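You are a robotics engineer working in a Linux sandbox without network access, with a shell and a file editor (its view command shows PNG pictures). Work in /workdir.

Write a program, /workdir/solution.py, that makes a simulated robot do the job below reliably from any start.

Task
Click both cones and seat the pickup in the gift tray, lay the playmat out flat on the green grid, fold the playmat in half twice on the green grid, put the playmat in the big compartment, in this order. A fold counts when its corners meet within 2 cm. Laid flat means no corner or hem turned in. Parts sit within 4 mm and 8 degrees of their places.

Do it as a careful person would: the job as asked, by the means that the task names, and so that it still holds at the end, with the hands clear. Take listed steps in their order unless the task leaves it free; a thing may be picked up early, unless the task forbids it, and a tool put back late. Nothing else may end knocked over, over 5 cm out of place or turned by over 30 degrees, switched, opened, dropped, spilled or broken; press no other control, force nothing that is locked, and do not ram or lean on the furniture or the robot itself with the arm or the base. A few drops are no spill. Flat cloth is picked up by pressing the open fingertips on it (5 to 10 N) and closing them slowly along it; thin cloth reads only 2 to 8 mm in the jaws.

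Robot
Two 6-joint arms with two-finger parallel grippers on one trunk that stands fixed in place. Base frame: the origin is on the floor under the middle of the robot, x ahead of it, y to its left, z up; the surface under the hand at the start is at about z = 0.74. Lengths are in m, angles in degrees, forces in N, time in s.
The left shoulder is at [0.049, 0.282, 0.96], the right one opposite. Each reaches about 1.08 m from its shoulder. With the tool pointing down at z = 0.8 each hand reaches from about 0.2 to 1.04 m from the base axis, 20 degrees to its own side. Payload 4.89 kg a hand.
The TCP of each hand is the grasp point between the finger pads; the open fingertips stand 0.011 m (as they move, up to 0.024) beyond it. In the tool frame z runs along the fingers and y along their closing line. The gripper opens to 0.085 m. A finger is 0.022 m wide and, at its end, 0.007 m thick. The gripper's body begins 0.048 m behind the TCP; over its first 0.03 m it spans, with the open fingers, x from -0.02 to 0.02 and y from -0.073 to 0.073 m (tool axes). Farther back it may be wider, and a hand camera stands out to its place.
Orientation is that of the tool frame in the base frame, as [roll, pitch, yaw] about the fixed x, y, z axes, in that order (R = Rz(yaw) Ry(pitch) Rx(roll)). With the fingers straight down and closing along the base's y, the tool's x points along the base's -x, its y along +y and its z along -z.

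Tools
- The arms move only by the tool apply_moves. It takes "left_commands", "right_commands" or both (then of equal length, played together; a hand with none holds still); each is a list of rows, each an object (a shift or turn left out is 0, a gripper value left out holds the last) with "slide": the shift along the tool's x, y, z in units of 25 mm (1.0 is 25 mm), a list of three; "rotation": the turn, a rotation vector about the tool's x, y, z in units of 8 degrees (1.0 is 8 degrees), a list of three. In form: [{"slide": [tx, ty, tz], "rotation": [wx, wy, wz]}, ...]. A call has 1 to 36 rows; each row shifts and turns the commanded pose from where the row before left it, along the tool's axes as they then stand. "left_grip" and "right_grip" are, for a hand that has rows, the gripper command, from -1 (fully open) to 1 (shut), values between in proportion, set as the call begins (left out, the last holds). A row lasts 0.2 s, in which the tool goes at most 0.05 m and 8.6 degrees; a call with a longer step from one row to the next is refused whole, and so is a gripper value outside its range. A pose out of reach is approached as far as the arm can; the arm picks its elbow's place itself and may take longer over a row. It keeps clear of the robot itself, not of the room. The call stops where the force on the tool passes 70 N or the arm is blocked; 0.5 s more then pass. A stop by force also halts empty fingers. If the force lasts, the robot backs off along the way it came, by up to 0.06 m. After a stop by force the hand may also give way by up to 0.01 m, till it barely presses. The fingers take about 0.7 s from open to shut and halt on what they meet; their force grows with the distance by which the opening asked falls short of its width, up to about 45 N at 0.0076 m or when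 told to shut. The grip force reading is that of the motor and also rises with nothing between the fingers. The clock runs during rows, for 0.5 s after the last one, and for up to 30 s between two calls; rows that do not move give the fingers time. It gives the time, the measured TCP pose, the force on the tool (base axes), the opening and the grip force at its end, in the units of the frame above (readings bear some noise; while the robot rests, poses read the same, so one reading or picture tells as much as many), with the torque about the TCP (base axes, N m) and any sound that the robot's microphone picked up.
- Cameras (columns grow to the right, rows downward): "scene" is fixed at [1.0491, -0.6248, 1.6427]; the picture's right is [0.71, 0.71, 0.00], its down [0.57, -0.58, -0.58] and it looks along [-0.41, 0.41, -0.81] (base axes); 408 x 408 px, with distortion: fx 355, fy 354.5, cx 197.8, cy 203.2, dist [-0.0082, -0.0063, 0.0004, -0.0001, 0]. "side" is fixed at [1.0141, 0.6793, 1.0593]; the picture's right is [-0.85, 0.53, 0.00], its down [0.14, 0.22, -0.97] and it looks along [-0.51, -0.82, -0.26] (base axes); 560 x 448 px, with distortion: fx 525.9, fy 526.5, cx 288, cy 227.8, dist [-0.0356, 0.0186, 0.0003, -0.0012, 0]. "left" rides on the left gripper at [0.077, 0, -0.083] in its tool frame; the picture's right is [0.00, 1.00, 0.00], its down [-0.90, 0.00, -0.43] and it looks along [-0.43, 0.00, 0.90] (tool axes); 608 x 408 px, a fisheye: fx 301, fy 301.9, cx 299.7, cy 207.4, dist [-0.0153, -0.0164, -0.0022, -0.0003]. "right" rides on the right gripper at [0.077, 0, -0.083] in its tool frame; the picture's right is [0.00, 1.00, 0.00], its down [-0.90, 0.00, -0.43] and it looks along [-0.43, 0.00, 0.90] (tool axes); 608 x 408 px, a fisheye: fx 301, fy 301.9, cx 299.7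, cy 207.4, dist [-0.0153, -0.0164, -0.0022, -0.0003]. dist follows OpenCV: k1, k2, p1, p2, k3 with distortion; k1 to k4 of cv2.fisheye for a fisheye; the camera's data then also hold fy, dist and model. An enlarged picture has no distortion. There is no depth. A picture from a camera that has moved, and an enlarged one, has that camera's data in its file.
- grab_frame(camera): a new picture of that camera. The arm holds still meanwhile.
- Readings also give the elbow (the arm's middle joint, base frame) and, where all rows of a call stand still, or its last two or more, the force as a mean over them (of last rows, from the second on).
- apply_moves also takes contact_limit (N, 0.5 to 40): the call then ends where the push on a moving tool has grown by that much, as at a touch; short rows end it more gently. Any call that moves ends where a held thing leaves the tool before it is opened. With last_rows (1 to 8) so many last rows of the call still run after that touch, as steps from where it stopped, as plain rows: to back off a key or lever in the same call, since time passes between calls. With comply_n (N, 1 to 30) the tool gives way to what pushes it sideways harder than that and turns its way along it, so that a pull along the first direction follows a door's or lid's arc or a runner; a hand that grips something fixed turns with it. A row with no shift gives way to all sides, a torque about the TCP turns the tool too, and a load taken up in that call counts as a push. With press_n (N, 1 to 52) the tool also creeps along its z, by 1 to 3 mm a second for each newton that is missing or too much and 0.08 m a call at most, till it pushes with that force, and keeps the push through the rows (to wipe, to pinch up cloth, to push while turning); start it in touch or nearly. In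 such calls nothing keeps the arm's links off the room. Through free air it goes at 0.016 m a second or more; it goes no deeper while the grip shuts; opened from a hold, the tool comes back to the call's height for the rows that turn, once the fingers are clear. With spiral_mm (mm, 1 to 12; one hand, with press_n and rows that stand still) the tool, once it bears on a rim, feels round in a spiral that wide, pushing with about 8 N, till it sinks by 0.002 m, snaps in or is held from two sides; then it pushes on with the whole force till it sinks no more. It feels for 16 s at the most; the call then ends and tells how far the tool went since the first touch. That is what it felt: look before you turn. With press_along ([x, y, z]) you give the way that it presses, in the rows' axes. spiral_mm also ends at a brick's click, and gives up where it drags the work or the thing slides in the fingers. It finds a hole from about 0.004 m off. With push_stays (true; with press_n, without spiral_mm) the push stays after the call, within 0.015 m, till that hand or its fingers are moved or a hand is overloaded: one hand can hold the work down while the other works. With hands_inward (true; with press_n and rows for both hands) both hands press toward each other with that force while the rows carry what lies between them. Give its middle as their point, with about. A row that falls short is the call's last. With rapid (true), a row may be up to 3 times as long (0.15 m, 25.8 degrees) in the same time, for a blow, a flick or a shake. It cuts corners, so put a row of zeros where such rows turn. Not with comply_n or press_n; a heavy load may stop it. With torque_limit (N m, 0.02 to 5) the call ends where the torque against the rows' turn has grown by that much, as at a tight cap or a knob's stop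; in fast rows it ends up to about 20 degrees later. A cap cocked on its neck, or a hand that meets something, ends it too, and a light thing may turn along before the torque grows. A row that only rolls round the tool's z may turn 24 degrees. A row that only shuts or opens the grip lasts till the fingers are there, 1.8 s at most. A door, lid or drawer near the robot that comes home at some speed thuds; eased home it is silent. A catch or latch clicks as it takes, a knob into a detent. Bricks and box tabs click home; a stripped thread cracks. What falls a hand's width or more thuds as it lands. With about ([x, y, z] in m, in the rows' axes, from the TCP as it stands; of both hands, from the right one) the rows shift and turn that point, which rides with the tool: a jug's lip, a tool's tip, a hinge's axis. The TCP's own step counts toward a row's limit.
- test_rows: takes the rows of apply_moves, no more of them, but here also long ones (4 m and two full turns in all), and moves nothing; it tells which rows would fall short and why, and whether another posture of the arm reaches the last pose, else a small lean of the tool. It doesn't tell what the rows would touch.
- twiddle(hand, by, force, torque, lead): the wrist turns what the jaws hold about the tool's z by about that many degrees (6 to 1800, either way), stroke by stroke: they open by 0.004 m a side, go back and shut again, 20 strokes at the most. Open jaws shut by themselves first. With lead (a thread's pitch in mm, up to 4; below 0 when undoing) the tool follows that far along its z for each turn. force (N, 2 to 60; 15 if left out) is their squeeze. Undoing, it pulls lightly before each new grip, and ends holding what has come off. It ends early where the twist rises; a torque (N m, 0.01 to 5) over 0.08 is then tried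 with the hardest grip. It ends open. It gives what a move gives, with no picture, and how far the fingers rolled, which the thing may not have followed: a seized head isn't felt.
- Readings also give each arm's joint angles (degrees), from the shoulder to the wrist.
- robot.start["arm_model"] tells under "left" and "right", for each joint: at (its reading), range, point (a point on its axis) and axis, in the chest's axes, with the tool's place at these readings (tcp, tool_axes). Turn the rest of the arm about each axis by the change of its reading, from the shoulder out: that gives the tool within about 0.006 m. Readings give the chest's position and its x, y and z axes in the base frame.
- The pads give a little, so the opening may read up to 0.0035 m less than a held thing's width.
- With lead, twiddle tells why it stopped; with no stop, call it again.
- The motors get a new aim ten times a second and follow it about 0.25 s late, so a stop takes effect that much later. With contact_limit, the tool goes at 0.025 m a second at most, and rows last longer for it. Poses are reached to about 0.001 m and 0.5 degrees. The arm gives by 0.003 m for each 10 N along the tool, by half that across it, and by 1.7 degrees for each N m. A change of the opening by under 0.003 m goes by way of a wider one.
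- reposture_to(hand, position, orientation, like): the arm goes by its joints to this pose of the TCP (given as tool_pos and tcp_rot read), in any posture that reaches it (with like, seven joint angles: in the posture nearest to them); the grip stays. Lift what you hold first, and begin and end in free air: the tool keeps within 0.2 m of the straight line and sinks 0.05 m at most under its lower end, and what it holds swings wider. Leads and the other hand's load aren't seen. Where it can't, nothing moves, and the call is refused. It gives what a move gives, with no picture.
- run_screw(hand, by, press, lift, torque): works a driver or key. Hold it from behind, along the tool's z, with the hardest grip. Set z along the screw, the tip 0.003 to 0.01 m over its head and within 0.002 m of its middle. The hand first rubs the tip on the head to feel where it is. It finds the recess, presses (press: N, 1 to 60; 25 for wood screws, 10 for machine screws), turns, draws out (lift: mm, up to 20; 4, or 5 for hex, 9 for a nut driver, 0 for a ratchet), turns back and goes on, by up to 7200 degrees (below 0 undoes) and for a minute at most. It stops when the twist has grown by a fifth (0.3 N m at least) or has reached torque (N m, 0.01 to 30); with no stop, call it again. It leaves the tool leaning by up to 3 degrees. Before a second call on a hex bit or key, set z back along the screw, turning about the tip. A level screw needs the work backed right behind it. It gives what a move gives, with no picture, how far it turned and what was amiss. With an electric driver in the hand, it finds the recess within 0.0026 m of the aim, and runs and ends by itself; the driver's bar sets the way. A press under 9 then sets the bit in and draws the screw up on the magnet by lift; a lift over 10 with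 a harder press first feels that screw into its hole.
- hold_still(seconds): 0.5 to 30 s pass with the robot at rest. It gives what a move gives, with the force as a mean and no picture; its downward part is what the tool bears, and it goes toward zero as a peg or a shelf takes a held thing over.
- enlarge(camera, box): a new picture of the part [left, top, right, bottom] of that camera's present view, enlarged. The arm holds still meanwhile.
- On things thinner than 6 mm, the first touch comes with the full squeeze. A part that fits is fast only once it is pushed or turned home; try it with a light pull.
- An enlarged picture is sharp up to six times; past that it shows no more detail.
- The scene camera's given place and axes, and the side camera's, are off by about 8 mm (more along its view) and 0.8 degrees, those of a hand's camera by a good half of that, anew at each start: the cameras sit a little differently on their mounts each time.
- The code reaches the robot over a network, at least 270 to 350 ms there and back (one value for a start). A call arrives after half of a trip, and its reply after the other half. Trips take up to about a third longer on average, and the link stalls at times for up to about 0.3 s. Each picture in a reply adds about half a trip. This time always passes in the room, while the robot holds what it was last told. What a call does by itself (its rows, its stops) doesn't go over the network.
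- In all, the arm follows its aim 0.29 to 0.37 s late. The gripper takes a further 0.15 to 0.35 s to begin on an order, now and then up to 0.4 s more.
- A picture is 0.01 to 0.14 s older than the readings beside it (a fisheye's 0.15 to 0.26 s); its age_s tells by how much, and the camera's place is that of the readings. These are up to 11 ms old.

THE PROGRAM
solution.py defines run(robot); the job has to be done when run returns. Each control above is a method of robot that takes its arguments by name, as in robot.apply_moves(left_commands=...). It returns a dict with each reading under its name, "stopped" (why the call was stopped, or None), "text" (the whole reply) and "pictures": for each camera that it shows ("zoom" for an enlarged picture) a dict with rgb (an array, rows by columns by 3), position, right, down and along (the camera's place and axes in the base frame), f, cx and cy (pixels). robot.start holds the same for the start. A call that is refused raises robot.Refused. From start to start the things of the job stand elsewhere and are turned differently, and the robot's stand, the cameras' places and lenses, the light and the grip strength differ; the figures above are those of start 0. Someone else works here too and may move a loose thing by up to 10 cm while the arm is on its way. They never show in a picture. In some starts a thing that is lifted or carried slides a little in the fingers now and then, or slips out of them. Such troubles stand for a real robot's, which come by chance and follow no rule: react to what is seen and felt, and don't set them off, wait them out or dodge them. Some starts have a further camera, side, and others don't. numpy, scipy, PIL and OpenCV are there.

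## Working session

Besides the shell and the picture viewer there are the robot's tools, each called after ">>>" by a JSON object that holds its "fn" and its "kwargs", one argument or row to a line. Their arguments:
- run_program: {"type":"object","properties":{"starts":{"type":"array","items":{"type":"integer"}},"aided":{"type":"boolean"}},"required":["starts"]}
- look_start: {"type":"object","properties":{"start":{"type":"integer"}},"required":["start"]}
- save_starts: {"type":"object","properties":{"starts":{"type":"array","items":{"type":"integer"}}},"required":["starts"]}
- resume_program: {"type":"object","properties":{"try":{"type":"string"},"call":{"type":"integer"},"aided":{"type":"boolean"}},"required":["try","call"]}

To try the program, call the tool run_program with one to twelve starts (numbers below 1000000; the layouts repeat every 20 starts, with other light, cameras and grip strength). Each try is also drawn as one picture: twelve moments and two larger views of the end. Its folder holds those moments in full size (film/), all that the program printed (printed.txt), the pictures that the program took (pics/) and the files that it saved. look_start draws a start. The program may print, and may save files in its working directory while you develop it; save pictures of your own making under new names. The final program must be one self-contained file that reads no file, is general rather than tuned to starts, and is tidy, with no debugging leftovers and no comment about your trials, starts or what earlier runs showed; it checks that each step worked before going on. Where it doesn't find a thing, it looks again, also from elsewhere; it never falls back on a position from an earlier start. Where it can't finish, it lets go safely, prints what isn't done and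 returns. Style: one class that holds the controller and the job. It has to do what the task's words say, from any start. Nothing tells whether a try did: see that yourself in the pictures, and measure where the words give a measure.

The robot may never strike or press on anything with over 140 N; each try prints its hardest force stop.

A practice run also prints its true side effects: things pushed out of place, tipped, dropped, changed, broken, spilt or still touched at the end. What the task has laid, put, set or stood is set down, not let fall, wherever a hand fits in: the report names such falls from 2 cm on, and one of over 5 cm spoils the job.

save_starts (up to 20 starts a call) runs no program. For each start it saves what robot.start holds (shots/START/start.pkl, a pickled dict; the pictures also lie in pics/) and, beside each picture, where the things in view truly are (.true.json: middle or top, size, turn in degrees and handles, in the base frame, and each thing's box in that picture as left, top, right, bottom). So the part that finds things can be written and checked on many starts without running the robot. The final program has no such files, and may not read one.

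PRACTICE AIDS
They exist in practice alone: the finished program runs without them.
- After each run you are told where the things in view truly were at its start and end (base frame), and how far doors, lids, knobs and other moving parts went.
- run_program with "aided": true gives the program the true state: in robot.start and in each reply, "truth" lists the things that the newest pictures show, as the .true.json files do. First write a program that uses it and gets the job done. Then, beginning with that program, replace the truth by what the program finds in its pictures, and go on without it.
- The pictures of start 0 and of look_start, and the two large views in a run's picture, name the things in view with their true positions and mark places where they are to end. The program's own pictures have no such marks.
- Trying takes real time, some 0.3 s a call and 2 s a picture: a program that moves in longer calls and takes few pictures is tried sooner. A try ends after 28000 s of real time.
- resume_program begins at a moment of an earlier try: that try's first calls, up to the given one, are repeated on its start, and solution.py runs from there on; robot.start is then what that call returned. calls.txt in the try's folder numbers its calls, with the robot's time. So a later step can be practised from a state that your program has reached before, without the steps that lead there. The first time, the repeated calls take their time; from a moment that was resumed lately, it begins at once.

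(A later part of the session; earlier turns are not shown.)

```bash
cd /workdir && cat src/g_job.py && cat src/e_matview.py
```

```text
    # ------------------------------------------------------------ the gift tray

    def slide_tray(self, by):
        """Clamps a wall of the big compartment and slides the gift tray over the table."""
        hand = 'right'
        walls = [((0, (TRAY[1] - TRAY_WALL) / 2), 0), *[((side * (TRAY[0] - TRAY_WALL) / 2, COMPARTMENT_Y), 90) for side in (1, -1)]]
        for _ in range(3):
            local, turn = min(walls, key=lambda wall: abs(wrap(self.tray[2] + wall[1], 180)) + 100 * self.in_tray(wall[0])[1])
            goal = pose(self.in_tray(local), TABLE + 0.018 + SHUT_TIP, wrap(self.tray[2] + turn, 180))
            self.hover(hand, goal, goal[3], TABLE + 0.085, 0.03)
            self.go(hand, goal, contact_limit=4, settle=1)
            if not self.reading['stopped']:
                self.rest([hand], grip=0)
                self.say('wall', hand)
                if self.holds([hand]):
                    before = self.measured(hand)
                    self.go(hand, before + np.r_[by, 0, 0, 0, 0], speed=0.1, settle=2)
                    self.say('slid', hand)
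                    moved = (self.measured(hand) - before)[:2]
                    self.tray[:2] += moved
                    by = by - moved
                    if norm(by) < 0.01:
                        self.let_go(hand, 0.025)
                        return
            self.let_go(hand, 0.03)
            self.renew_tray(hand)
        raise RuntimeError('the gift tray could not be slid')

    # ------------------------------------------------------------------ the job

    def pack_mat(self):
        """Lays the mat flat, folds it twice and stows it, starting over where that fails; the gift tray makes room meanwhile."""
        overlap = rectangle(self.tray, TRAY)[:, 1].max() - (self.grid[1] - GRID[1] / 2)
        aside = np.array([0, -overlap - 0.015]) if overlap > 0.015 else None
        if aside is not None:
            self.slide_tray(aside)
        try:
            self.note_clutter()
            self.fetch_mat()
            for _ in range(3):
                doubled = self.fold_once()
                quartered = doubled and self.fold_again(doubled)
                if quartered and self.stow(quartered):
                    return
                self.log('START OVER')
            raise RuntimeError('the playmat could not be folded and stowed')
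        finally:
            self.free_hands()
            if aside is not None:
                self.slide_tray(-aside)

    def check_parts(self):
        """Looks whether the cones and the pickup are still in their places."""
        for kind, x in SLOTS:
            hand = self.nearer_hand(self.slot(x))
            require(any(self.is_seated(hand, kind, x) for _ in range(2)), f'the {kind} is no longer seen in its place')

    def free_hands(self):
        """Sets down whatever a hand still holds."""
        for hand in HANDS:
            if self.width(hand) < 0.07 and self.reading[hand + '_grip_force'] > 3:
                self.feel_down(hand, max(self.aim[hand][2] - TABLE - SHUT_TIP - 0.003, 0))
                self.let_go(hand, min(self.width(hand) + 0.025, OPEN))

    def do_job(self):
        """Does the steps in their order, and leaves the hands empty and clear."""
        steps = [('clicking the cones and seating the pickup', self.pack_parts),
                 ('folding and stowing the playmat', self.pack_mat),
                 ('the last check of the parts', self.check_parts)]
        try:
            while steps:
                steps[0][1]()
                steps.pop(0)
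            print('The gift set is packed.')
        except Exception as problem:
            self.log('PROBLEM', _tb.format_exc())
            print(f"Not done: {', '.join(name for name, _ in steps)} ({problem}).")
            self.free_hands()
        self.move({hand: self.route(hand, self.parking(hand)) for hand in HANDS}, grips=dict.fromkeys(HANDS, OPEN))

    # ------------------------------------------------------ seeing the playmat

    def overview(self, pics, level):
        """A map of the grid and its surroundings, each spot from the nearest camera that sees it: points and masks."""
        points = lattice(np.r_[self.grid[:2], 0], GRID + 0.24, MAP_STEP)
        spots = at_height(points, level)
        blind = np.array([sample(pic, ~pic['hidden'], spots) < 1 for pic in pics])
        best = np.argmin(10 * blind + [norm(spots - pic['position']) for pic in pics], 0)
        rgb = np.take_along_axis(np.array([sample(pic, pic['rgb'], spots) for pic in pics]), best[None, ..., None], 0)[0]
        chart = {'points': points, 'rgb': rgb, 'hsv': cv2.cvtColor(cv2.GaussianBlur(rgb, (0, 0), 0.7), cv2.COLOR_RGB2HSV),
                 'seen': ~blind.all(0), 'grid': outside(self.grid, GRID, points) < -0.003}
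        chart['bare'] = colour(chart, 'teal') | (~chart['grid'] & (chart['hsv'][..., 1] < 0.12) & (chart['hsv'][..., 2] > 0.62))
        return chart

    def chart(self, pics, level):
        """Such a map with the cloth, its rim, the width of its green border and its printed pond; None if it doesn't show."""
        chart = self.overview(pics, level)
        lime = cleaned(colour(chart, 'lime') & chart['seen'], 1)
        new = chart['seen'] & ~chart['bare'] & ~self.clutter
        road = cleaned(new & colour(chart, 'road') & (chart['hsv'][..., 1] < 0.35) & (chart['hsv'][..., 2] > 0.3), 2)
        cloth = lime | cleaned(chart['grid'] & new, 3) | (road & grown(lime, 55))
        found = [patch for patch in patches(~cleaned(~cloth, 2), 1, 4000) if (patch & lime).sum() > 1500]
        if not found:
            return None
        cloth = ndimage.binary_fill_holes(found[0])
        border = ndimage.distance_transform_edt(~(shrunk(cloth, 3) & ~grown(lime, 3))) * MAP_STEP - 0.003
        ponds = patches(cleaned(cloth & colour(chart, 'pond'), 3), 2, 100)
        return dict(chart, cloth=cloth, lime=lime & cloth, rim=rim_of(chart, cloth), border=border,
                    pond=chart['points'][ponds[0]].mean(0) if ponds else None)

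    def from_above(self):
        x, y = self.grid[:2]
        return self.sweep([(x - 0.06, y + 0.13, y - 0.13, TABLE + 0.33, 0)])

    def note_clutter(self):
        """Notes what stands on and round the empty grid, so that it is not taken for cloth later."""
        chart = self.overview(self.from_above(), TABLE + LAYER)
        self.clutter = grown(cleaned(chart['seen'] & ~chart['bare'], 6), 4)

    def scan(self, layers=1):
        """Looks at the mat on the grid with both hands."""
        chart = self.chart(self.from_above(), TABLE + layers * LAYER)
        self.note('scan', chart, layers)
        return chart

    def mat_corners(self, chart):
        """The points of the cloth's outline, in the order of the rim.

        Each has its tip, its index on the rim, the rim's directions on and back, and how unlike a true corner it looks.
        """
        rim = chart['rim']
        hull = cv2.convexHull(rim.astype(np.float32))
        ahead, behind = np.roll(rim, -20, 0) - rim, np.roll(rim, 20, 0) - rim
        angles = np.degrees(np.arctan2(cross(ahead, behind), (ahead * behind).sum(1))) % 360
        corners = []
        for k in np.flatnonzero((angles == ndimage.minimum_filter1d(angles, 41, mode='wrap')) & (angles < 150)):
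            hems = [rim[(k + sense * np.arange(12, 46)) % len(rim)] for sense in (1, -1)]
            ways = [bearing(hem[-10:].mean(0) - hem[:10].mean(0)) for hem in hems]
            span = (ways[1] - ways[0] + 30) % 360 - 30
            inside = rim[k] + np.array([[r * heading(ways[0] + share * span) for share in np.linspace(0.25, 0.75, 5)]
                                        for r in np.linspace(0.008, 0.04, 9)])
            if span < 155 and cv2.pointPolygonTest(hull, tuple(rim[k]), True) < 0.008:
                flaws = [2 * (1 - read(chart, 'lime', inside).mean()), (0.045 - read(chart, 'border', rim[k])) / 0.04,
                         (abs(span - 85) - 25) / 40, min((angles[k] - span - 18) / 40, 0.5)]
                corners.append({'tip': rim[k], 'index': k, 'ways': ways, 'flaw': np.maximum(flaws, 0).sum()})
        return corners

    def mat_hems(self, chart):
        """Pairs of corners (side -> corner), each with how unlike a whole, straight, short hem it looks."""
        rim, hems = chart['rim'], []
        for first, second in itertools.permutations(self.mat_corners(chart), 2):
            between = rim[(first['index'] + np.arange((second['index'] - first['index']) % len(rim))) % len(rim)]
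            line = second['tip'] - first['tip']
            if 0.11 < norm(line) < MAT[0] + 0.03 and len(between) < 0.55 * len(rim):
                bulge = cross(between - first['tip'], line) / norm(line)
                flaws = [(bulge.max() - 0.015) / 0.03, (-bulge.min() - 0.04) / 0.04, (0.2 - norm(line)) / 0.15,
                         2 * (0.85 - (read(chart, 'border', between) > 0.008).mean()), 0.3 * (norm(line) > MAT.mean())]
                hems.append((first['flaw'] + second['flaw'] + np.maximum(flaws, 0).sum(), {-1: first, 1: second}))
        return hems

    def box_of(self, chart):
        """Middle, turn and size of the least rectangle round the cloth; its x points away from the pond, else along its length."""
        middle, size, yaw = cv2.minAreaRect(chart['points'][chart['cloth']].astype(np.float32))
        away = yaw + 90 * (size[0] < size[1]) if chart['pond'] is None else bearing(middle - chart['pond'])
        yaw = wrap(away + wrap(yaw - away, 90))
        return np.array([*middle, yaw]), np.ptp(turned(chart['rim'], -yaw), axis=0)

    def lies_askew(self, chart, turn=0):
        """Whether the pond, once the mat is turned by this much, is elsewhere than near or to the left, where it suits the fold."""
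        return chart['pond'] is not None and abs(wrap(bearing(chart['pond'] - chart['points'][chart['cloth']].mean(0)) + turn - 135)) > 80

    def tips(self, chart, way):
        """The rim's points that stand out farthest ahead to the left (1) and ahead to the right (-1) of a direction."""
        return {side: chart['rim'][(chart['rim'] @ heading(way + 42 * side)).argmax()] for side in (1, -1)}

    def four_tips(self, chart):
        """The corners of the open mat, counter-clockwise as those of its rectangle."""
        way = self.box_of(chart)[0][2]
        ahead, behind = self.tips(chart, way), self.tips(chart, way + 180)
        return np.array([behind[1], ahead[-1], ahead[1], behind[-1]])

    def ends_of(self, chart):
        """The corners of cloth that lies square to the robot: the near and the far ones, each by its side (1: left)."""
        return {-side: tip for side, tip in self.tips(chart, 180).items()}, self.tips(chart, 0)

    def shows(self, chart, area, leeway, corner, hem):
        """Whether this share of the mat shows, within leeway of its size, with so much green border at all corners and hems."""
        return (chart['cloth'].sum() * MAP_STEP ** 2 > area * MAT.prod() and np.abs(self.box_of(chart)[1] - FLAT).max() < leeway
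                and read(chart, 'border', self.four_tips(chart)).min() > corner and read(chart, 'border', chart['rim']).min() > hem)

    def lies_open(self, chart):
        """Whether the mat lies face up as a whole, so that drawing its corners out will make it flat."""
        return self.shows(chart, 0.76, 0.06, 0.03, 0.003) or self.shows(chart, 0.87, 0.045, 0.03, -1)

    def lies_flat(self, chart):
        """Whether the mat lies on the grid at its full size, with no corner or hem turned in."""
        return self.shows(chart, 0.92, 0.02, 0.047, 0.007) and outside(self.grid, GRID, chart['rim']).max() < 0.008

    def lies_folded(self, chart, size, border):
        """Whether the mat lies square at this size, and no layer sticks out at its near and far right corners beyond these borders."""
        if chart is None:
            return False
        near, far = self.ends_of(chart)
        sides = np.array([[norm(far[side] - near[side]), norm(end[1] - end[-1])] for side, end in ((1, near), (-1, far))])
        borders = read(chart, 'border', np.array([near[-1], far[-1]]))
        self.log('folded', sides.round(3).tolist(), borders.round(3), np.sort(self.box_of(chart)[1]).round(3))
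        return np.abs(sides - size).max() < 0.0125 and (borders < border).all()
```

```bash
cd /workdir && sed -n 1,330p src/f_mat.py
```

```text
    # ---------------------------------------------------- handling the playmat
    #
    # Two hands share a hem: the direction way points outward from it, and grips gives for each hand its side
    # (1 is to the left of that direction) and its yaw from that direction.

    def fingertips(self, hand):
        now = self.measured(hand)
        return now[:3] + attitude(now).apply([0, 0, SHUT_TIP])

    def above(self, poses, gap):
        """Poses that have the shut fingertips on the table, raised till the fingers' lowest edge is at this height."""
        return {hand: p + [0, 0, gap + 0.011 * math.sin(math.radians(norm(p[4:]))), 0, 0, 0] for hand, p in poses.items()}

    def descend(self, poses, gap, opening):
        """Brings the hands over such poses and down till the fingertips are at this height; tells whether they got there."""
        gap += tip_length(opening) - SHUT_TIP
        routes = {hand: self.route(hand, p, TABLE + 0.1) for hand, p in self.above(poses, gap + 0.029).items()}
        return (self.move(routes, grips=dict.fromkeys(poses, opening), speed=0.18, settle=2)
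                and self.follow([self.above(poses, gap)], speed=0.06))

    def lift_off(self, hands, by=0.06, speed=0.12):
        self.move({hand: [self.raised(hand, by)] for hand in hands}, speed=speed)

    def nip(self, hands, force=7):
        """Presses the open fingertips on the cloth under them and shuts them; tells whether all hands hold it."""
        self.rest(hands, 2, press_n=force)
        self.rest(hands, grip=0.007, press_n=force)
        self.rest(hands, grip=0)
        self.lift_off(hands, 0.01, 0.05)
        for hand in hands: self.say('pinched', hand)
        return self.holds(hands)

    def pinch(self, goals, force=7, opening=PINCH):
        """Pinches up flat cloth at these poses (hand -> pose); tells whether all hands hold it."""
        return self.descend(goals, LAYER + 0.001, opening) and self.nip(goals, force)

    def holds(self, hands):
        return all(0.0012 < self.width(hand) < 0.025 for hand in hands)

    def release(self, hands, opening=PINCH):
        self.rest(hands, grip=opening)
        self.lift_off(hands, 0.07, 0.15)

    def carry(self, steps, speed, **options):
        """Takes cloth through these poses, and goes on after it has shifted in the jaws; tells whether it got there, still held."""
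        for _ in range(3):
            arrived = self.follow(steps, speed=speed, **options)
            if arrived or not self.slipped or not self.holds(steps[0]):
                break
            steps = steps[np.argmin([sum(norm(p[:3] - self.aim[hand][:3]) for hand, p in step.items()) for step in steps]):]
        return arrived and self.holds(steps[0])

    def abreast(self, grips, middle, way, half, splay=0):
        """Poses with the fingertips on the table, on a line across a direction; with a splay the fingers point inward."""
        return {hand: leaning(pose(middle + side * half * heading(way + 90), TABLE + SHUT_TIP, way + yaw), way - 90 * side, splay)
                for hand, (side, yaw) in grips.items()}

    def lifted(self, poses, height, way=0, shift=0, lean=0):
        """Such poses raised, shifted in a direction with the fingers pointing back by lean, and eased into reach."""
        return {hand: self.eased(hand, leaning(p + np.r_[shift * heading(way), height, 0, 0, 0], way + 180, lean))
                for hand, p in poses.items()}

    def swinging(self, grips, middles, ways, half, height, splay=0):
        """Poses that take hanging cloth from one place and direction to another."""
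        count = 2 + int(abs(ways[1] - ways[0]) / 20)
        return [self.lifted(self.abreast(grips, middle, way, half, splay), height)
                for middle, way in zip(np.linspace(*middles, count), np.linspace(*ways, count))]

    def laying(self, ends, way, length, drag):
        """Poses along which cloth that hangs by this length lands foot first and is drawn out flat toward the poses ends."""
        return [self.lifted(ends, share * length, way, -run * (length + drag))
                for share, run in ((1.1, 1), (0.97, 0.92), (0.7, 0.55), (0.4, 0.23))]

    def press(self, steps):
        """Brings the nearly shut fingertips down along these poses, presses the cloth flat and lifts them off."""
        self.follow(steps, speed=0.07, grips=dict.fromkeys(steps[0], 0.006))
        self.rest(steps[0], 2, press_n=5)
        self.lift_off(steps[0])

    def stroke_choices(self, strokes):
        """Pairs of poses in which the shut fingertips may begin and end two strokes, each (from, to)."""
        strokes = sorted(strokes, key=lambda stroke: -stroke[0][1])
        for splay, order in itertools.product((0, 10, 20, 30), (strokes, strokes[::-1])):
            if order[0][0][1] < order[1][0][1] - 0.06:
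                continue
            choices = []
            for hand, stroke, other in zip(HANDS, order, order[::-1]):
                inward, easiest = bearing(other[0] - stroke[0]), self.easiest_yaw(hand, stroke[0])
                yaw = easiest + wrap(inward + 90 - easiest, 180)
                choices.append([[self.eased(hand, leaning(pose(xy, TABLE + SHUT_TIP, yaw + turn), inward, splay)) for xy in stroke]
                                for turn in (0, math.copysign(180, easiest - yaw))])
            for left, right in itertools.product(*choices):
                steps = [{'left': a, 'right': b} for a, b in zip(left, right)]
                if self.margin(steps) > 0.008:
                    yield steps

    def rub(self, strokes, force, layers=1):
        """Presses the shut fingertips of both hands on the cloth and draws them along two strokes; tells whether they could."""
        choices = itertools.islice(self.stroke_choices(strokes), 16)
        steps = next((steps for steps in choices if self.reachable([self.above(steps[0], 0.03), *steps])), None)
        self.log('rub', np.round(strokes, 3).tolist(), steps and {hand: p[3:].round() for hand, p in steps[0].items()})
        if steps is None:
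            return False
        down = self.descend(steps[0], layers * LAYER + 0.002, 0.003)
        if down:
            self.rest(HANDS, 2, press_n=force)
            self.move({hand: [self.aim[hand] + steps[1][hand] - steps[0][hand]] for hand in HANDS}, speed=0.04, press_n=force, settle=1)
            for hand in HANDS: self.say('rubbed', hand)
        self.lift_off(HANDS)
        return down

    def grip_choices(self, stops, half):
        """The ways for two hands to share a hem, their jaws closing across it, that the wrists can take through stops."""
        for side, left, right in itertools.product((1, -1), *[range(-450, 451, 180)] * 2):
            grips = {'left': (side, left), 'right': (-side, right)}
            if all(self.can_turn(hand, pose(middle + s * half * heading(way + 90), 0, way + turn))
                   for middle, way in stops for hand, (s, turn) in grips.items()):
                yield grips

    def lay_down(self, way):
        """Lays whatever cloth hangs from the hands on the grid, drawn out in this direction, and lets go."""
        self.log('LAY DOWN', self.reading['stopped'], [self.width(hand) for hand in HANDS])
        holding = [hand for hand in HANDS if self.holds([hand])]
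        height = max([self.aim[hand][2] - TABLE - SHUT_TIP for hand in holding], default=0)
        if height > 0.03:
            for hand in set(HANDS) - set(holding):
                self.go(hand, *self.route(hand, self.parking(hand)), grip=PINCH)
            middle = np.mean([self.aim[hand][:2] for hand in holding], 0)
            shift = self.grid[:2] + (-0.02, -0.03) + min(height / 2, 0.15) * heading(way) - middle
            ends = {hand: pose(self.aim[hand][:2] + shift, TABLE + SHUT_TIP, self.aim[hand][3]) for hand in holding}
            self.carry(self.laying(ends, way, height / 1.1, 0) + [self.lifted(ends, 0.012)], 0.15)
        self.release(HANDS)

    # -------------------------------------- getting the playmat onto the grid

    def spot_heap(self, pics):
        """Middle and turn of the heaped mat, and whether all of it was in view; None if it doesn't show."""
        points = lattice(np.array([0.75, 0, 0]), (0.9, 1.6), 0.003)
        spots = at_height(points, TABLE + 0.022)
        sightings = []
        for pic in pics:
            green = colour(pic, 'lime') & (pic['hsv'][..., 1] > 0.25) & ~pic['hidden']
            for patch in patches(cleaned(sample(pic, green, spots) > 0.5, 1), 16, 400)[:1]:
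                middle, _, yaw = cv2.minAreaRect(points[patch].astype(np.float32))
                whole = not (sample(pic, ~pic['hidden'], spots) < 1)[grown(patch, 2)].any()
                sightings.append((patch.sum(), np.array([*middle, wrap(yaw, 90)]), whole))
        return max(sightings, key=lambda sighting: sighting[0])[1:] if sightings else None

    def nearer_hand(self, xy):
        return min(HANDS, key=lambda hand: norm(xy[:2] - self.base[hand][:2]))

    def find_heap(self):
        """Looks for the heaped mat and then at it from straight above; gives its middle and turn."""
        seen = self.search(self.spot_heap)
        for height in (0.24, 0.3, 0.34):
            require(seen, 'the playmat was not found')
            hand = self.nearer_hand(seen[0])
            self.travel({hand: self.within_reach(hand, pose(seen[0][:2] - [0.02, 0], TABLE + height))}, settle=1, grips={hand: OPEN})
            seen = self.spot_heap([self.look(hand)]) or self.search(self.spot_heap)
            if seen and seen[1]:
                break
        require(seen, 'the playmat was not found')
        self.log('heap', seen)
        return seen[0]

    def fetch_mat(self):
        """Takes the heaped mat by a fold on the side that faces the grid, and draws it onto the grid."""
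        for _ in range(3):
            heap, hand = self.find_heap() - [0, 0, 3], 'left'
            at, yaw = heap[:2] + turned((0, -0.066), heap[2]), heap[2] + 90
            self.travel({hand: self.eased(hand, pose(at, TABLE + 0.09, yaw))}, TABLE + 0.09, grips={hand: 0.05}, settle=1)
            self.go(hand, self.eased(hand, pose(at, TABLE + 0.045, yaw)), speed=0.1)
            self.rest([hand], grip=0.001)
            self.say('heap', hand)
            if self.holds([hand]):
                self.tow(hand, heap[2] - 90)
                return
            self.release([hand])

    def tow(self, hand, way):
        """Draws the mat that one hand holds over the grid toward the robot, so that its far end trails out open."""
        x, y = self.grid[:2] - (0, 0.04)
        at, yaw, turn = self.aim[hand][:2], self.aim[hand][3], wrap(180 - way)
        stops = [(at, 0.06, 0), (at + 0.08 * heading(way), 0.08, 0), ((x + 0.14, y + 0.07), 0.08, 0.3), ((x + 0.04, y + 0.01), 0.08, 0.65),
                 ((x - 0.07, y), 0.068, 0.95), ((x - 0.16, y), 0.04, 1), ((x - 0.175, y), 0.02, 1)]
        self.carry([{hand: self.eased(hand, pose(xy, TABLE + SHUT_TIP + height, yaw + share * turn))} for xy, height, share in stops], 0.15)
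        self.say('towed', hand)
        self.release([hand], 0.06)

    def retrieve(self):
        """Pinches the mat wherever it lies, lifts it and lays it on the grid."""
        at = self.find_heap()[:2]
        hand = self.nearer_hand(at)
        goal = {hand: self.eased(hand, pose(at, TABLE + SHUT_TIP))}
        self.make_way(hand, goal[hand])
        if self.descend(goal, 0.04, PINCH) and self.feel_down(hand, 0.045) and self.nip([hand]):
            self.carry([{hand: self.within_reach(hand, self.raised(hand, 0.3))}], 0.15)
        self.lay_down(180)

    # ------------------------------------------------ laying the playmat flat

    def bed(self, way):
        """Where the middle of the open mat is to lie when its length runs in this direction."""
        return self.grid[:2] + ((-0.025 + 0.015 * (abs(wrap(way)) < 45), -0.035) if abs(wrap(way, 180)) < 45 else (-0.035, -0.04))

    def table_edge(self):
        return self.grid[0] - GRID[0] / 2 - GRID_MARGIN

    def unrolling(self, grips, way, half, length):
        """Poses that lay the hanging mat out in this direction; away from the robot, it is drawn up over the table's edge."""
        last = self.bed(way + 90 * (length < MAT.mean())) + (length / 2 - PINCH_DEPTH - HEM_PULL) * heading(way)
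        ends, hang = self.abreast(grips, last, way, half, 14 * (half < 0.085)), length - PINCH_DEPTH - 0.01
        steps = self.laying(ends, way, hang, 0.03)
        if abs(wrap(way)) < 10:
            steps = [self.lifted(ends, hang + rise, way, self.table_edge() - last[0] + run) for rise, run in EDGE_DRAW]
        return steps + [self.lifted(ends, height, way, 0, lean) for height, lean in ((0.032, -25), (0.008, -25), (0.004, 0))]

    def plan_spread(self, chart):
        """The best way to take the mat near two corners of one hem and lay it out; None if there is none.

        If possible it is laid away from the robot and toward it by turns, so that each hem gets to hang out.
        """
        choices = []
        for flaw, pair in self.mat_hems(chart):
            way = bearing(pair[1]['tip'] - pair[-1]['tip']) - 90
            outs, points = {}, {}
            for side, corner in pair.items():
                outs[side] = way + np.clip(wrap(corner['ways'][side > 0] + 90 * side - way), -35, 35)
                slant = np.clip(side * wrap(corner['ways'][side < 0] - outs[side] - 180), -10, 25)
                inset = PINCH_INSET + PINCH_DEPTH * math.tan(math.radians(slant))
                points[side] = corner['tip'] - PINCH_DEPTH * heading(outs[side]) - side * inset * heading(outs[side] + 90)
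            for turn in wrap(np.array([0, 90, -90, 180]) - way):
                cost = flaw + abs(turn) / 200 + 0.8 * (abs(wrap(way + turn - 180 * self.lays)) > 45) + 0.5 * self.lies_askew(chart, turn)
                choices += [(cost, pair, points, outs, way, way + turn)] * int(abs(turn) < 125)
        for _, pair, points, outs, way, final in sorted(choices, key=lambda choice: choice[0])[:16]:
            plans = list(self.spread_choices(points, outs, way, final))
            if plans:
                self.log('spread plan', round(_, 2), round(way), round(final), min(plan[0] for plan in plans), {side: p.round(3) for side, p in points.items()})
                return dict(min(plans, key=lambda plan: plan[0])[1], pair=pair)
        return None

    def spread_choices(self, points, outs, way, final):
        """Ranked ways to pinch a hem at two points, across the directions outs, and turn it from one direction to another."""
        middle, half = (points[1] + points[-1]) / 2, min(norm(points[1] - points[-1]) / 2, 0.11)
        start, splay, apart = self.bed(final) - (MAT[0] / 2 + 0.03) * heading(final), 12 * (half < 0.1), max(half, 0.06)
        for grips in self.grip_choices([(middle, way), (start, final), (start + MAT[0] * heading(final), final)], 0.12):
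            goals = {hand: leaning(pose(points[side], TABLE + SHUT_TIP, outs[side] + yaw), outs[side] - 90 * side, splay)
                     for hand, (side, yaw) in grips.items()}
            if min(self.margin([{hand: p}]) for hand, p in goals.items()) < 0:
                continue
            cramped = self.clearance(goals) < 0.005
            leant = leaning(goals['left'], bearing(goals['right'][:2] - goals['left'][:2]), 30) + [0, 0, 0.014, 0, 0, 0]
            lift = [self.lifted(self.abreast(grips, middle - back * heading(way), way, apart, splay), height)
                    for back, height in ((0.01, 0.08), (0.06, 0.24))]
            lift += self.swinging(grips, (middle - 0.1 * heading(way), start), (way, final), apart, HANG, splay)[1:]
            margin = self.margin(lift + self.unrolling(grips, final, 0.12, MAT[0]) + [dict(goals, left=leant)] * int(cramped))
            if margin > 0:
                yield ((cramped, -round(min(margin, 0.011), 3), sum(abs(p[3]) for p in goals.values())),
                       {'goals': goals, 'leant': leant if cramped else None, 'grips': grips, 'lift': lift, 'start': start, 'way': final})

    def open_hem(self, pair, inset):
        """Draws two corners apart, pressing this far from their tips, so that the pleats in the hem between them come out."""
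        line = pair[1]['tip'] - pair[-1]['tip']
        along, short = line / norm(line), MAT[1] + 0.008 - norm(line)
        aside = np.clip((self.bed(0) - (pair[1]['tip'] + pair[-1]['tip']) / 2) @ along, -short / 2, short / 2)
        strokes = []
        for side, corner in pair.items():
            at = corner['tip'] + inset * heading(corner['ways'][0] + wrap(corner['ways'][1] - corner['ways'][0]) / 2)
            strokes.append((at, at + (aside + side * short / 2) * along + 0.012 * turned(along, -90)))
        return self.rub(strokes, 4)

    def spread(self, plan):
        """Takes the mat near two corners, lets it hang, draws the hem taut and lays the mat out."""
        goals, grips, way = plan['goals'], plan['grips'], plan['way']
        if plan['leant'] is None:
            held = self.pinch(goals)
        else:
            self.make_way('left', goals['left'])
            held = self.pinch({'left': goals['left']}) and self.go('left', plan['leant'], speed=0.08) and self.pinch({'right': goals['right']})
        if not (held and self.carry(plan['lift'], 0.18, settle=2)):
            self.lay_down(way)
            return
        self.follow([self.lifted(self.abreast(grips, plan['start'], way, 0.165), HANG)], contact_limit=2.5)
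        half = norm(self.fingertips('left') - self.fingertips('right')) / 2 - 0.002
        self.log('stretched', round(half, 3))
        steps = self.unrolling(grips, way, half, MAT[0] if half < MAT.mean() / 2 - PINCH_INSET else MAT[1])
        legs = ((steps[:2], 0.15, 2), (steps[2:-2], 0.15, 2), (steps[-2:], 0.06, 0))
        if not (self.holds(HANDS) and all(self.carry(leg, speed, settle=settle) for leg, speed, settle in legs)):
            self.lay_down(way)
            return
        self.rest(HANDS, 2, press_n=5)
        for opening in (0.025, PINCH + 0.008):
            self.rest(HANDS, grip=opening, press_n=5)
        pulls = {hand: HEM_PULL * heading(way) + 0.004 * side * heading(way + 90) for hand, (side, _) in grips.items()}
        self.move({hand: [self.aim[hand] + np.r_[pulls[hand], 0, 0, 0, 0]] for hand in HANDS}, speed=0.06, press_n=4)
        self.lift_off(HANDS, 0.07)

    def tauten(self, chart):
        """Draws the ends of a hem, or of a diagonal, apart if they lie too near each other; tells whether it did."""
        tips, ideal = self.four_tips(chart), rectangle(np.zeros(3), MAT)
        short, first, second = max((norm(ideal[a] - ideal[b]) - norm(tips[a] - tips[b]) - 0.006 * (b - a == 2), a, b)
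                                   for a, b in itertools.combinations(range(4), 2))
        skew = norm(tips[0] - tips[2]) - norm(tips[1] - tips[3])
        self.log('tauten', round(short, 3), first, second, round(skew, 3))
        if short < 0.017:
            if abs(skew) < 0.009:
                return False
            first, second = (1, 3) if skew > 0 else (0, 2)
        middle = tips.mean(0)
        ideal = middle + turned(ideal * 1.01, bearing([(ideal * (tips - middle)).sum(), cross(ideal, tips - middle).sum()]))
        strokes = []
        for k, other in ((first, second), (second, first)):
            along, inward = (tips[k] - tips[other]) / norm(tips[k] - tips[other]), (middle - tips[k]) / norm(middle - tips[k])
            at = tips[k] + 0.028 * inward
            strokes.append((at, at + (max((ideal[k] - tips[k]) @ along, 0) + 0.003) * along))
        return self.rub(strokes, 3)

    def approach_corner(self, chart, k, opening, path):
        """Brings the handiest hand to the start of a path along the middle line of a corner; gives the path's further poses.

        The path lists distances outward from where the corner's tip would lie flat, each with a height.
        """
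        tips = self.four_tips(chart)
        out, options = bearing(tips[k] - tips.mean(0)), []
        tip = tips[k] + min(CORNER_BORDER - read(chart, 'border', tips[k]), 0.01) * heading(out)
        for hand, yaw in itertools.product(HANDS, wrap(out + 90, 180) + np.array([0, -180, 180])):
            steps = [self.lifted({hand: pose(tip, TABLE + tip_length(opening), yaw)}, height, out, run) for run, height in path]
            options.append(((self.margin(steps) < 0, norm(steps[-1][hand][4:]), norm(tip - self.base[hand][:2]) + abs(yaw) / 1000), steps))
        steps = min(options, key=lambda option: option[0])[1]
```

```bash
cd /workdir && sed -n 330,650p src/f_mat.py
```

```text
        steps = min(options, key=lambda option: option[0])[1]
        self.log('smooth', tip.round(3))
        self.travel(steps[0], TABLE + 0.1, grips=dict.fromkeys(steps[0], opening))
        return steps[1:]

    def smooth(self, chart):
        """Brushes corners that curl up outward and bends them back a little between the fingers; tells whether there were any."""
        lacks = CORNER_BORDER - read(chart, 'border', self.four_tips(chart))
        curled = np.flatnonzero(lacks > 0.0045)
        for k in curled:
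            if lacks[k] > 0.0068:
                self.press(self.approach_corner(chart, k, 0.006, ((-0.05, 0.04), (-0.05, 0.01), (-0.023, 0.0055), (-0.004, 0.003))))
                chart = self.scan() or chart
            steps = self.approach_corner(chart, k, 0.024, ((-0.023, 0.04), (-0.023, 0.018), (-0.017, 0.003)))
            self.follow(steps, speed=0.05, settle=1)
            for rows, opening in ((2, 0.024), (8, 0.011), (2, 0.024)):
                self.rest(steps[0], rows, grip=opening, press_n=6)
            self.lift_off(steps[0])
        return len(curled) > 0

    def draw_onto_grid(self, chart):
        """Slides the open mat by its leading corners if it reaches beyond the grid; tells whether it did."""
        if outside(self.grid, GRID, chart['rim']).max() < 0.002:
            return False
        local, room = turned(chart['rim'] - self.grid[:2], -self.grid[2]), GRID / 2 - 0.012
        shift = turned(np.maximum(-room - local.min(0), 0) - np.maximum(local.max(0) - room, 0), self.grid[2])
        tips = self.four_tips(chart)
        leading = tips[np.argsort(tips @ shift)[2:]]
        self.log('onto grid', shift.round(3))
        return self.rub([(at, at + shift) for at in leading + 0.12 * (tips.mean(0) - leading)], 3)

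    def touch_up(self, chart, done):
        """Makes the next small correction that the open mat needs and notes it in done; tells whether it made one."""
        for correct, most in ((self.tauten, 4), (self.smooth, 1), (self.draw_onto_grid, 2)):
            if done.count(correct) < most and correct(chart):
                done.append(correct)
                return True
        return False

    def lay_flat(self):
        """Works on the mat till it lies flat on the grid, if possible with its pond near or to the left; gives its chart."""
        done = []
        while True:
            chart, plan = self.scan(), None
            if chart is not None and (outside(self.grid, GRID, chart['points'][chart['cloth']]) < 0).mean() > 0.4:
                if self.lies_open(chart) and (self.lays >= 4 or not self.lies_askew(chart)):
                    if self.touch_up(chart, done):
                        continue
                    if self.lies_flat(chart):
                        return chart
                plan = self.plan_spread(chart)
            pleated = plan is not None and norm(plan['pair'][1]['tip'] - plan['pair'][-1]['tip']) < MAT[1] - 0.025
            if pleated and done.count(self.open_hem) < 2 and self.open_hem(plan['pair'], 0.013 if self.open_hem in done else 0.024):
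                done.append(self.open_hem)
                continue
            require(self.lays < 10, 'the playmat could not be laid flat')
            done, self.lays = [], self.lays + 1
            if plan is None:
                self.retrieve()
            else:
                self.spread(plan)

    # ---------------------------------------------------------- the first fold

    def halfway(self, chart, way, side, inset):
        """The point that halves the open mat's length along a direction, at this inset from its edge on one side."""
        middle, length = chart['points'][chart['cloth']].mean(0), MAT[0]
        u, v = (turned(chart['rim'] - middle, -way) * [1, side]).T
        runs = np.arange(-length / 2 - 0.04, length / 2 + 0.04, MAP_STEP)
        edge = np.array([v[np.abs(u - run) < 0.002].max(initial=0) for run in np.clip(runs, 0.04 - length / 2, length / 2 - 0.04)])
        edge = ndimage.gaussian_filter1d(edge, 8)
        line = middle + turned(np.stack([runs, side * (edge - 0.032)], 1), way)
        inside = np.flatnonzero(read(chart, 'cloth', line))
        arc = np.append(0, np.cumsum(norm(np.diff(line, axis=0))))
        point = line[np.abs(arc - (arc[inside[0]] + arc[inside[-1]]) / 2).argmin()]
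        return point + side * (0.032 - inset) * heading(way + 90)

    def plan_fold(self, chart, shifts):
        """The best way to take the open mat at both ends of its middle line and lay it down doubled, crease to the left.

        The half with the pond goes underneath if the arms allow it. shifts moves the pinch on each side ahead.
        """
        x, y = self.grid[:2]
        hang, drag, along = (MAT[0] - PINCH) / 2, 0.04, self.box_of(chart)[0][2]
        crease = np.array([x - 0.04, np.clip(-0.06, y - 0.03, y) + MAT[0] / 4 - 0.02])
        start = crease - (hang + drag) * heading(90)
        for way in (along + 180, along):
            ends = {side: self.halfway(chart, way, side, 0.02) + shifts[side] * heading(way) for side in (1, -1)}
            way += wrap(bearing(ends[1] - ends[-1]) - 90 - way)
            final = way + wrap(90 - way)
            if abs(final - way) > 135:
                continue
            middle, half = (ends[1] + ends[-1]) / 2, norm(ends[1] - ends[-1]) / 2
            plans = []
            for grips in self.grip_choices([(middle, way), (start, final), (crease, final)], half):
                goals, last = self.abreast(grips, middle, way, half), self.abreast(grips, crease, final, half + 0.001)
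                lift = [self.lifted(goals, 0.6 * hang)] + self.swinging(grips, (middle, start), (way, final), half + 0.001, hang + 0.03)
                lay = self.laying(last, final, hang, drag) + [self.lifted(last, 0.024, 90, -0.006, 30), self.lifted(last, 0.0137, 90, 0, 40)]
                margin = self.margin([goals] + lift + lay)
                if margin > 0:
                    plans.append(((-round(min(margin, 0.01), 3), sum(abs(p[3]) for p in goals.values())),
                                  {'goals': goals, 'lift': lift, 'lay': lay, 'ends': last, 'way': way, 'grips': grips}))
            if plans:
                self.log('fold plan', round(way), min(plans, key=lambda plan: plan[0])[0])
                return min(plans, key=lambda plan: plan[0])[1]
        return None

    def lopsidedness(self, plan):
        """For each side at which a hand holds up the mat's middle: how much farther the cloth reaches ahead than behind."""
        errors = {}
        for hand, (side, _) in plan['grips'].items():
            pic = self.look(hand)
            runs, insets = np.meshgrid(np.arange(0.05, 0.22, MAP_STEP), np.arange(0, 0.02, 0.002))
            lime = colour(pic, 'lime') & ~pic['hidden']
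            errors[side] = 0
            for sense in (1, -1):
                spots = self.fingertips(hand)[:2] + turned(np.stack([sense * runs, -side * insets], -1), plan['way'])
                errors[side] += sense * runs[cleaned(sample(pic, lime, at_height(spots, TABLE + LAYER)) > 0.5, 1)].max(initial=0)
        self.log('lopsided', errors, [self.width(hand) for hand in HANDS])
        return errors

    def take_middle(self):
        """Lays the mat flat and pinches it up at both ends of its middle line, till its halves are even; gives the plan of the fold."""
        shifts = {1: -0.002, -1: -0.0005}
        for attempt in range(4):
            plan = self.plan_fold(self.lay_flat(), shifts)
            self.mark('flat')
            require(plan, 'the playmat lies out of reach for folding')
            if self.pinch(plan['goals'], 8, 0.038) and self.carry([self.lifted(plan['goals'], 0.04)], 0.08, settle=3):
                errors = {side: error - EVEN[side] for side, error in self.lopsidedness(plan).items()}
                if max(map(abs, errors.values())) < 0.017 and abs(errors[1] - errors[-1]) < 0.0125 + 0.003 * attempt:
                    return plan
                shifts = {side: shifts[side] + np.clip(errors[side] / 2, -0.005, 0.005) for side in shifts}
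            if self.follow([self.lifted(plan['goals'], 0.004)], speed=0.08):
                self.rest(HANDS, 2, press_n=4)
                self.rest(HANDS, grip=0.05, press_n=4)
            self.release(HANDS, 0.05)
        raise RuntimeError('the playmat could not be taken by its middle')

    def fold_once(self):
        """Lifts the flat mat by its middle, so that its halves hang together, and lays it down; gives its chart if they are flush."""
        plan = self.take_middle()
        if not (self.carry(plan['lift'], 0.15, settle=3) and self.carry(plan['lay'], 0.1)):
            self.lay_down(90)
            return None
        ends = plan['ends']
        self.rest(HANDS, grip=0.016)
        self.follow([self.lifted(ends, 0.042, 90, 0.028, 40), self.lifted(ends, 0.052)], speed=0.1)
        self.press([self.lifted(ends, 0.03, 90, 0.002), self.lifted(ends, 0.006, 90, 0.014)])
        chart = self.scan(2)
        self.mark('fold1')
        return chart if self.lies_folded(chart, DOUBLED, (0.076, 0.076)) else None

    # -------------------------------------- taking all layers at the table's edge

    def steer(self, at, shift, turn):
        """Presses the open fingertips of one hand on the twice folded mat, and slides and turns it with them."""
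        hand, opening = 'right', 0.07
        start = pose(at, TABLE + 4 * LAYER + 0.002 + tip_length(opening), 90 * (turn < -90))
        self.travel({hand: self.eased(hand, start + [0, 0, 0.03, 0, 0, 0])}, TABLE + 0.1, grips={hand: opening}, settle=2)
        if self.go(hand, start, speed=0.07):
            self.rest([hand], 2, press_n=7)
            self.go(hand, self.aim[hand] + np.r_[shift, 0, turn, 0, 0], speed=0.05, press_n=7, settle=1)
            self.say('steered', hand)
        self.lift_off([hand])

    def draw_to_edge(self, chart, layers):
        """Slides the folded mat toward the robot till its near end juts out over the table's edge; gives its near and far corners."""
        near, far = self.ends_of(chart)
        lengths = {side: far[side][0] - near[side][0] if layers == 2 else MAT[1] / 2 - 0.0025 for side in near}
        aside = np.clip(-0.15 - near[-1][1], 0, 0.02)
        for attempt in range(4):
            near = {side: np.array([far[side][0] - lengths[side], tip[1]]) for side, tip in near.items()}
            misses = {side: self.table_edge() - OVERHANG[layers] - near[side][0] for side in near}
            self.log('misses', misses)
            if attempt == 3 or max(map(abs, misses.values())) < (0.006 if layers == 2 else 0.0035):
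                break
            if layers == 2:
                spots = {side: near[side] + (0.048, -0.022 * side) for side in near}
                self.rub([(spot, spot + (misses[side] + math.copysign(0.0015, misses[side]), aside)) for side, spot in spots.items()], 4, layers)
            else:
                mean = (misses[1] + misses[-1]) / 2
                self.steer((near[1] + near[-1]) / 2 + (0.065, 0), (mean + math.copysign(0.0015, mean), aside),
                           math.degrees((misses[-1] - misses[1]) / norm(near[1] - near[-1])))
            chart, aside = self.scan(layers), 0
            require(chart, 'the playmat was lost from view')
            near, far = self.ends_of(chart)
        return near, far

    def clamp(self, ys, overhang, stances):
        """Lifts the end that juts over the table's edge on the rear fingers, at ys (hand -> y), and shuts the jaws on it.

        stances lists, best first, each hand's lean and splay. Gives the stance taken, or None if the cloth isn't held.
        """
        def at(stance, x, z, opening=0.08):
            return {hand: slanted(np.array([self.table_edge() + x, ys[hand], TABLE + z]), 0, SIDE[hand], *stance[hand], opening) for hand in ys}

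        def scoop(stance):
            low = min(overhang + 0.012, 0.08 * math.sin(math.radians(min(lean for lean, _ in stance.values()))) - 0.008 - 0.004 * (len(ys) == 1))
            back = -overhang - 0.016
            return [at(stance, x, z) for x, z in ((back - 0.004, 0.1), (back, 0.04), (back, -low), (-0.008, -low), (-0.006, -0.01), (-0.003, 0.004))]

        stance = next((stance for stance in stances if self.reachable(scoop(stance) + [at(stance, -0.003, 0.004, 0)])), None)
        require(stance, "the table's edge is out of reach")
        self.log('stance', stance, ys)
        steps = scoop(stance)
        self.travel(steps[0], TABLE + 0.1, grips=dict.fromkeys(ys, 0.08))
        if self.follow(steps[1:4], speed=0.1, settle=2) and self.follow(steps[4:], speed=0.05, settle=2):
            for opening in (0.055, 0.03, 0.014, 0):
                self.follow([at(stance, -0.003, 0.004, opening)], speed=0.04, grips=dict.fromkeys(ys, opening), settle=3)
            self.rest(ys, 2)
            for hand in ys: self.say('clamped', hand)
            self.jaw_shots('clamped', ys)
            if self.holds(ys):
                return stance
        self.rest(ys, grip=0.08)
        self.follow([at(stance, -overhang - 0.03, 0.004), at(stance, -overhang - 0.03, 0.1)], speed=0.08)
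        return None

    def fold_again(self, chart):
        """Clamps the near end of the doubled mat and carries it over onto the far end; gives its chart if all corners meet."""
        near, far = self.draw_to_edge(chart, 2)
        insets = {'left': 0.042, 'right': 0.018}
        ys = {hand: near[SIDE[hand]][1] - SIDE[hand] * insets[hand] for hand in HANDS}
        stance = self.clamp(ys, OVERHANG[2], [{'left': (lean + 8, 16 - splay), 'right': (lean, splay)} for lean in (34, 30, 26) for splay in (8, 0, -6)])
        if stance is None:
            return None
        starts = {hand: np.array([self.table_edge() - 0.003, ys[hand]]) for hand in HANDS}
        flaps = {'left': self.table_edge() - near[1][0], 'right': self.table_edge() - near[-1][0] - 0.009}

        def arc(*stops):
            turn = bearing(far[1] - far[-1]) - 90
            right = far[-1] + turned((-flaps['right'], insets['right'] + 0.002), turn)
            ends = {'right': right, 'left': right + turned((flaps['right'] - flaps['left'], ys['left'] - ys['right']), turn)}
            return [{hand: self.eased(hand, slanted(at_height(starts[hand] + run * (ends[hand] - starts[hand]), TABLE + height),
                                                    turn * min(run, 1), SIDE[hand], lean, stance[hand][1])) for hand in HANDS}
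                    for run, height, lean in stops]

        for stops in ([(0.2, 0.052, 20), (0.42, 0.106, 8), (0.55, 0.125, 0), (0.68, 0.117, -10), (0.84, 0.085, -20)], [(0.94, 0.042, -28)]):
            if not self.carry(arc(*stops), 0.1, settle=2):
                self.lay_down(0)
                return None
            chart = self.chart([self.look(hand) for hand in HANDS], TABLE + LAYER)
            self.note('mid', chart)
            seen = self.tips(chart, 0) if chart else far
            far = {side: seen[side] if norm(seen[side] - far[side]) < 0.025 else far[side] for side in far}
        if not self.carry(arc((1, 0.012, -35)), 0.07, settle=2):
            self.lay_down(0)
            return None
        self.rest(HANDS, grip=0.014)
        self.follow(arc((1.11, 0.05, -35), (1.11, 0.09, -10)), speed=0.08)
        chart = self.scan(4)
        self.mark('fold2')
        flush = self.lies_folded(chart, QUARTERED, (0.038, 0.076)) and (np.sort(self.box_of(chart)[1]) < (0.168, 0.192)).all()
        return chart if flush else None

    def plan_stow(self, at):
        """Poses that bring the folded mat, clamped at this place, over the big compartment, lay it in and leave it; None if there are none."""
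        hand, hang = 'right', MAT[1] / 2 - OVERHANG[4] + 0.006
        high, floor = hang + 0.085, TRAY_FLOOR + 0.012

        def held(xy, height, way, lean=0):
            return {hand: self.eased(hand, slanted(at_height(xy, TABLE + height), way, -1, lean))}

        lift = [held(at + (run, 0), height, 0, lean)
                for run, height, lean in ((0.015, 0.04, 22), (0.05, 0.1, 10), (0.1, hang + 0.02, 0), (0.11, high, 0))]
        for way in sorted(wrap(self.tray[2] + np.array([0, 180, 270])), key=abs):
            middle = self.compartment()[:2] + (CLAMP_OFFSET - 0.009) * heading(way + 90)
            start, end = middle + 0.092 * heading(way), middle - 0.048 * heading(way)
            swing = [held(xy, high, turn) for xy, turn in zip(np.linspace(at + (0.11, 0), start, 7), np.linspace(0, way, 7))][1:]
            lay = [held(end + run * (start - end) + aside * heading(way + 90), floor + rise * hang, way, lean)
                   for run, aside, rise, lean in ((1, 0, 1.05, 0), (0.92, 0, 0.93, 3), (0.55, 0, 0.68, 14), (0.23, 0.002, 0.4, 25),
                                                  (0.03, 0.005, 0.17, 30), (0, 0, 0, 30))]
            leave = [held(end - 0.028 * heading(way), floor + height, way, lean) for height, lean in ((0.048, 30), (0.09, 10))]
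            if self.reachable(lift + swing + lay + leave):
                self.log('stow plan', round(way), self.tray.round(3))
                return lift, swing, lay, leave
        return None

    def stow(self, chart):
        """Turns the folded mat's hems to the table's edge, clamps them and lays the mat in the big compartment; tells whether it lies there."""
        hand, middle = 'right', self.box_of(chart)[0][:2]
        self.steer(middle, (self.table_edge() + 0.13 - middle[0], 0), -180)
        chart = self.scan(4)
        require(chart, 'the playmat was lost from view')
        near, _ = self.draw_to_edge(chart, 4)
        self.mark('twisted')
        at = np.array([self.table_edge() - 0.003, (near[1][1] + near[-1][1]) / 2 + CLAMP_OFFSET])
        self.go('left', *self.route('left', self.parking('left')))
        self.renew_tray(hand)
        plan = self.plan_stow(at)
        require(plan, 'the big compartment is out of reach')
        lift, swing, lay, leave = plan
        stances = [{hand: (lean, splay)} for lean in (42, 36, 30) for splay in (0, -10)]
        if not any(self.clamp({hand: at[1]}, OVERHANG[4], stances) for _ in range(2)):
            return False
        if not (self.carry(lift, 0.12, settle=2) and self.carry(swing, 0.14, settle=3) and self.carry(lay, 0.09, settle=1)):
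            self.lay_down(180)
            return False
        self.peek('laid', hand)
        self.rest([hand], grip=0.016)
        self.follow(leave, speed=0.08)
        self.mark('stowed')
        return self.lies_stowed(hand)

    def lies_stowed(self, hand):
        """Looks whether the mat lies, still folded, within the walls of the big compartment."""
        self.renew_tray(hand)
        frame = self.compartment()
        self.travel({hand: self.within_reach(hand, pose(frame[:2] - (0.06, 0), TABLE + 0.25))}, settle=1, grips={hand: OPEN})
        pic, points = self.look(hand), lattice(frame, COMPARTMENT + 0.1, 0.002)
        lime = colour(pic, 'lime') & (pic['hsv'][..., 1] > 0.25) & ~pic['hidden']
        seen = points[cleaned(sample(pic, lime, at_height(points, TABLE + TRAY_FLOOR + 4 * LAYER)) > 0.5, 1)]
        if len(seen) < 2250:
            return False
        size = sorted(cv2.minAreaRect(seen.astype(np.float32))[1])
        self.log('stowed', len(seen), np.round(size, 3), outside(frame, COMPARTMENT, seen).max().round(3))
        return outside(frame, COMPARTMENT, seen).max() < 0.008 and size[0] < 0.17 and 0.15 < size[1] < 0.2
```

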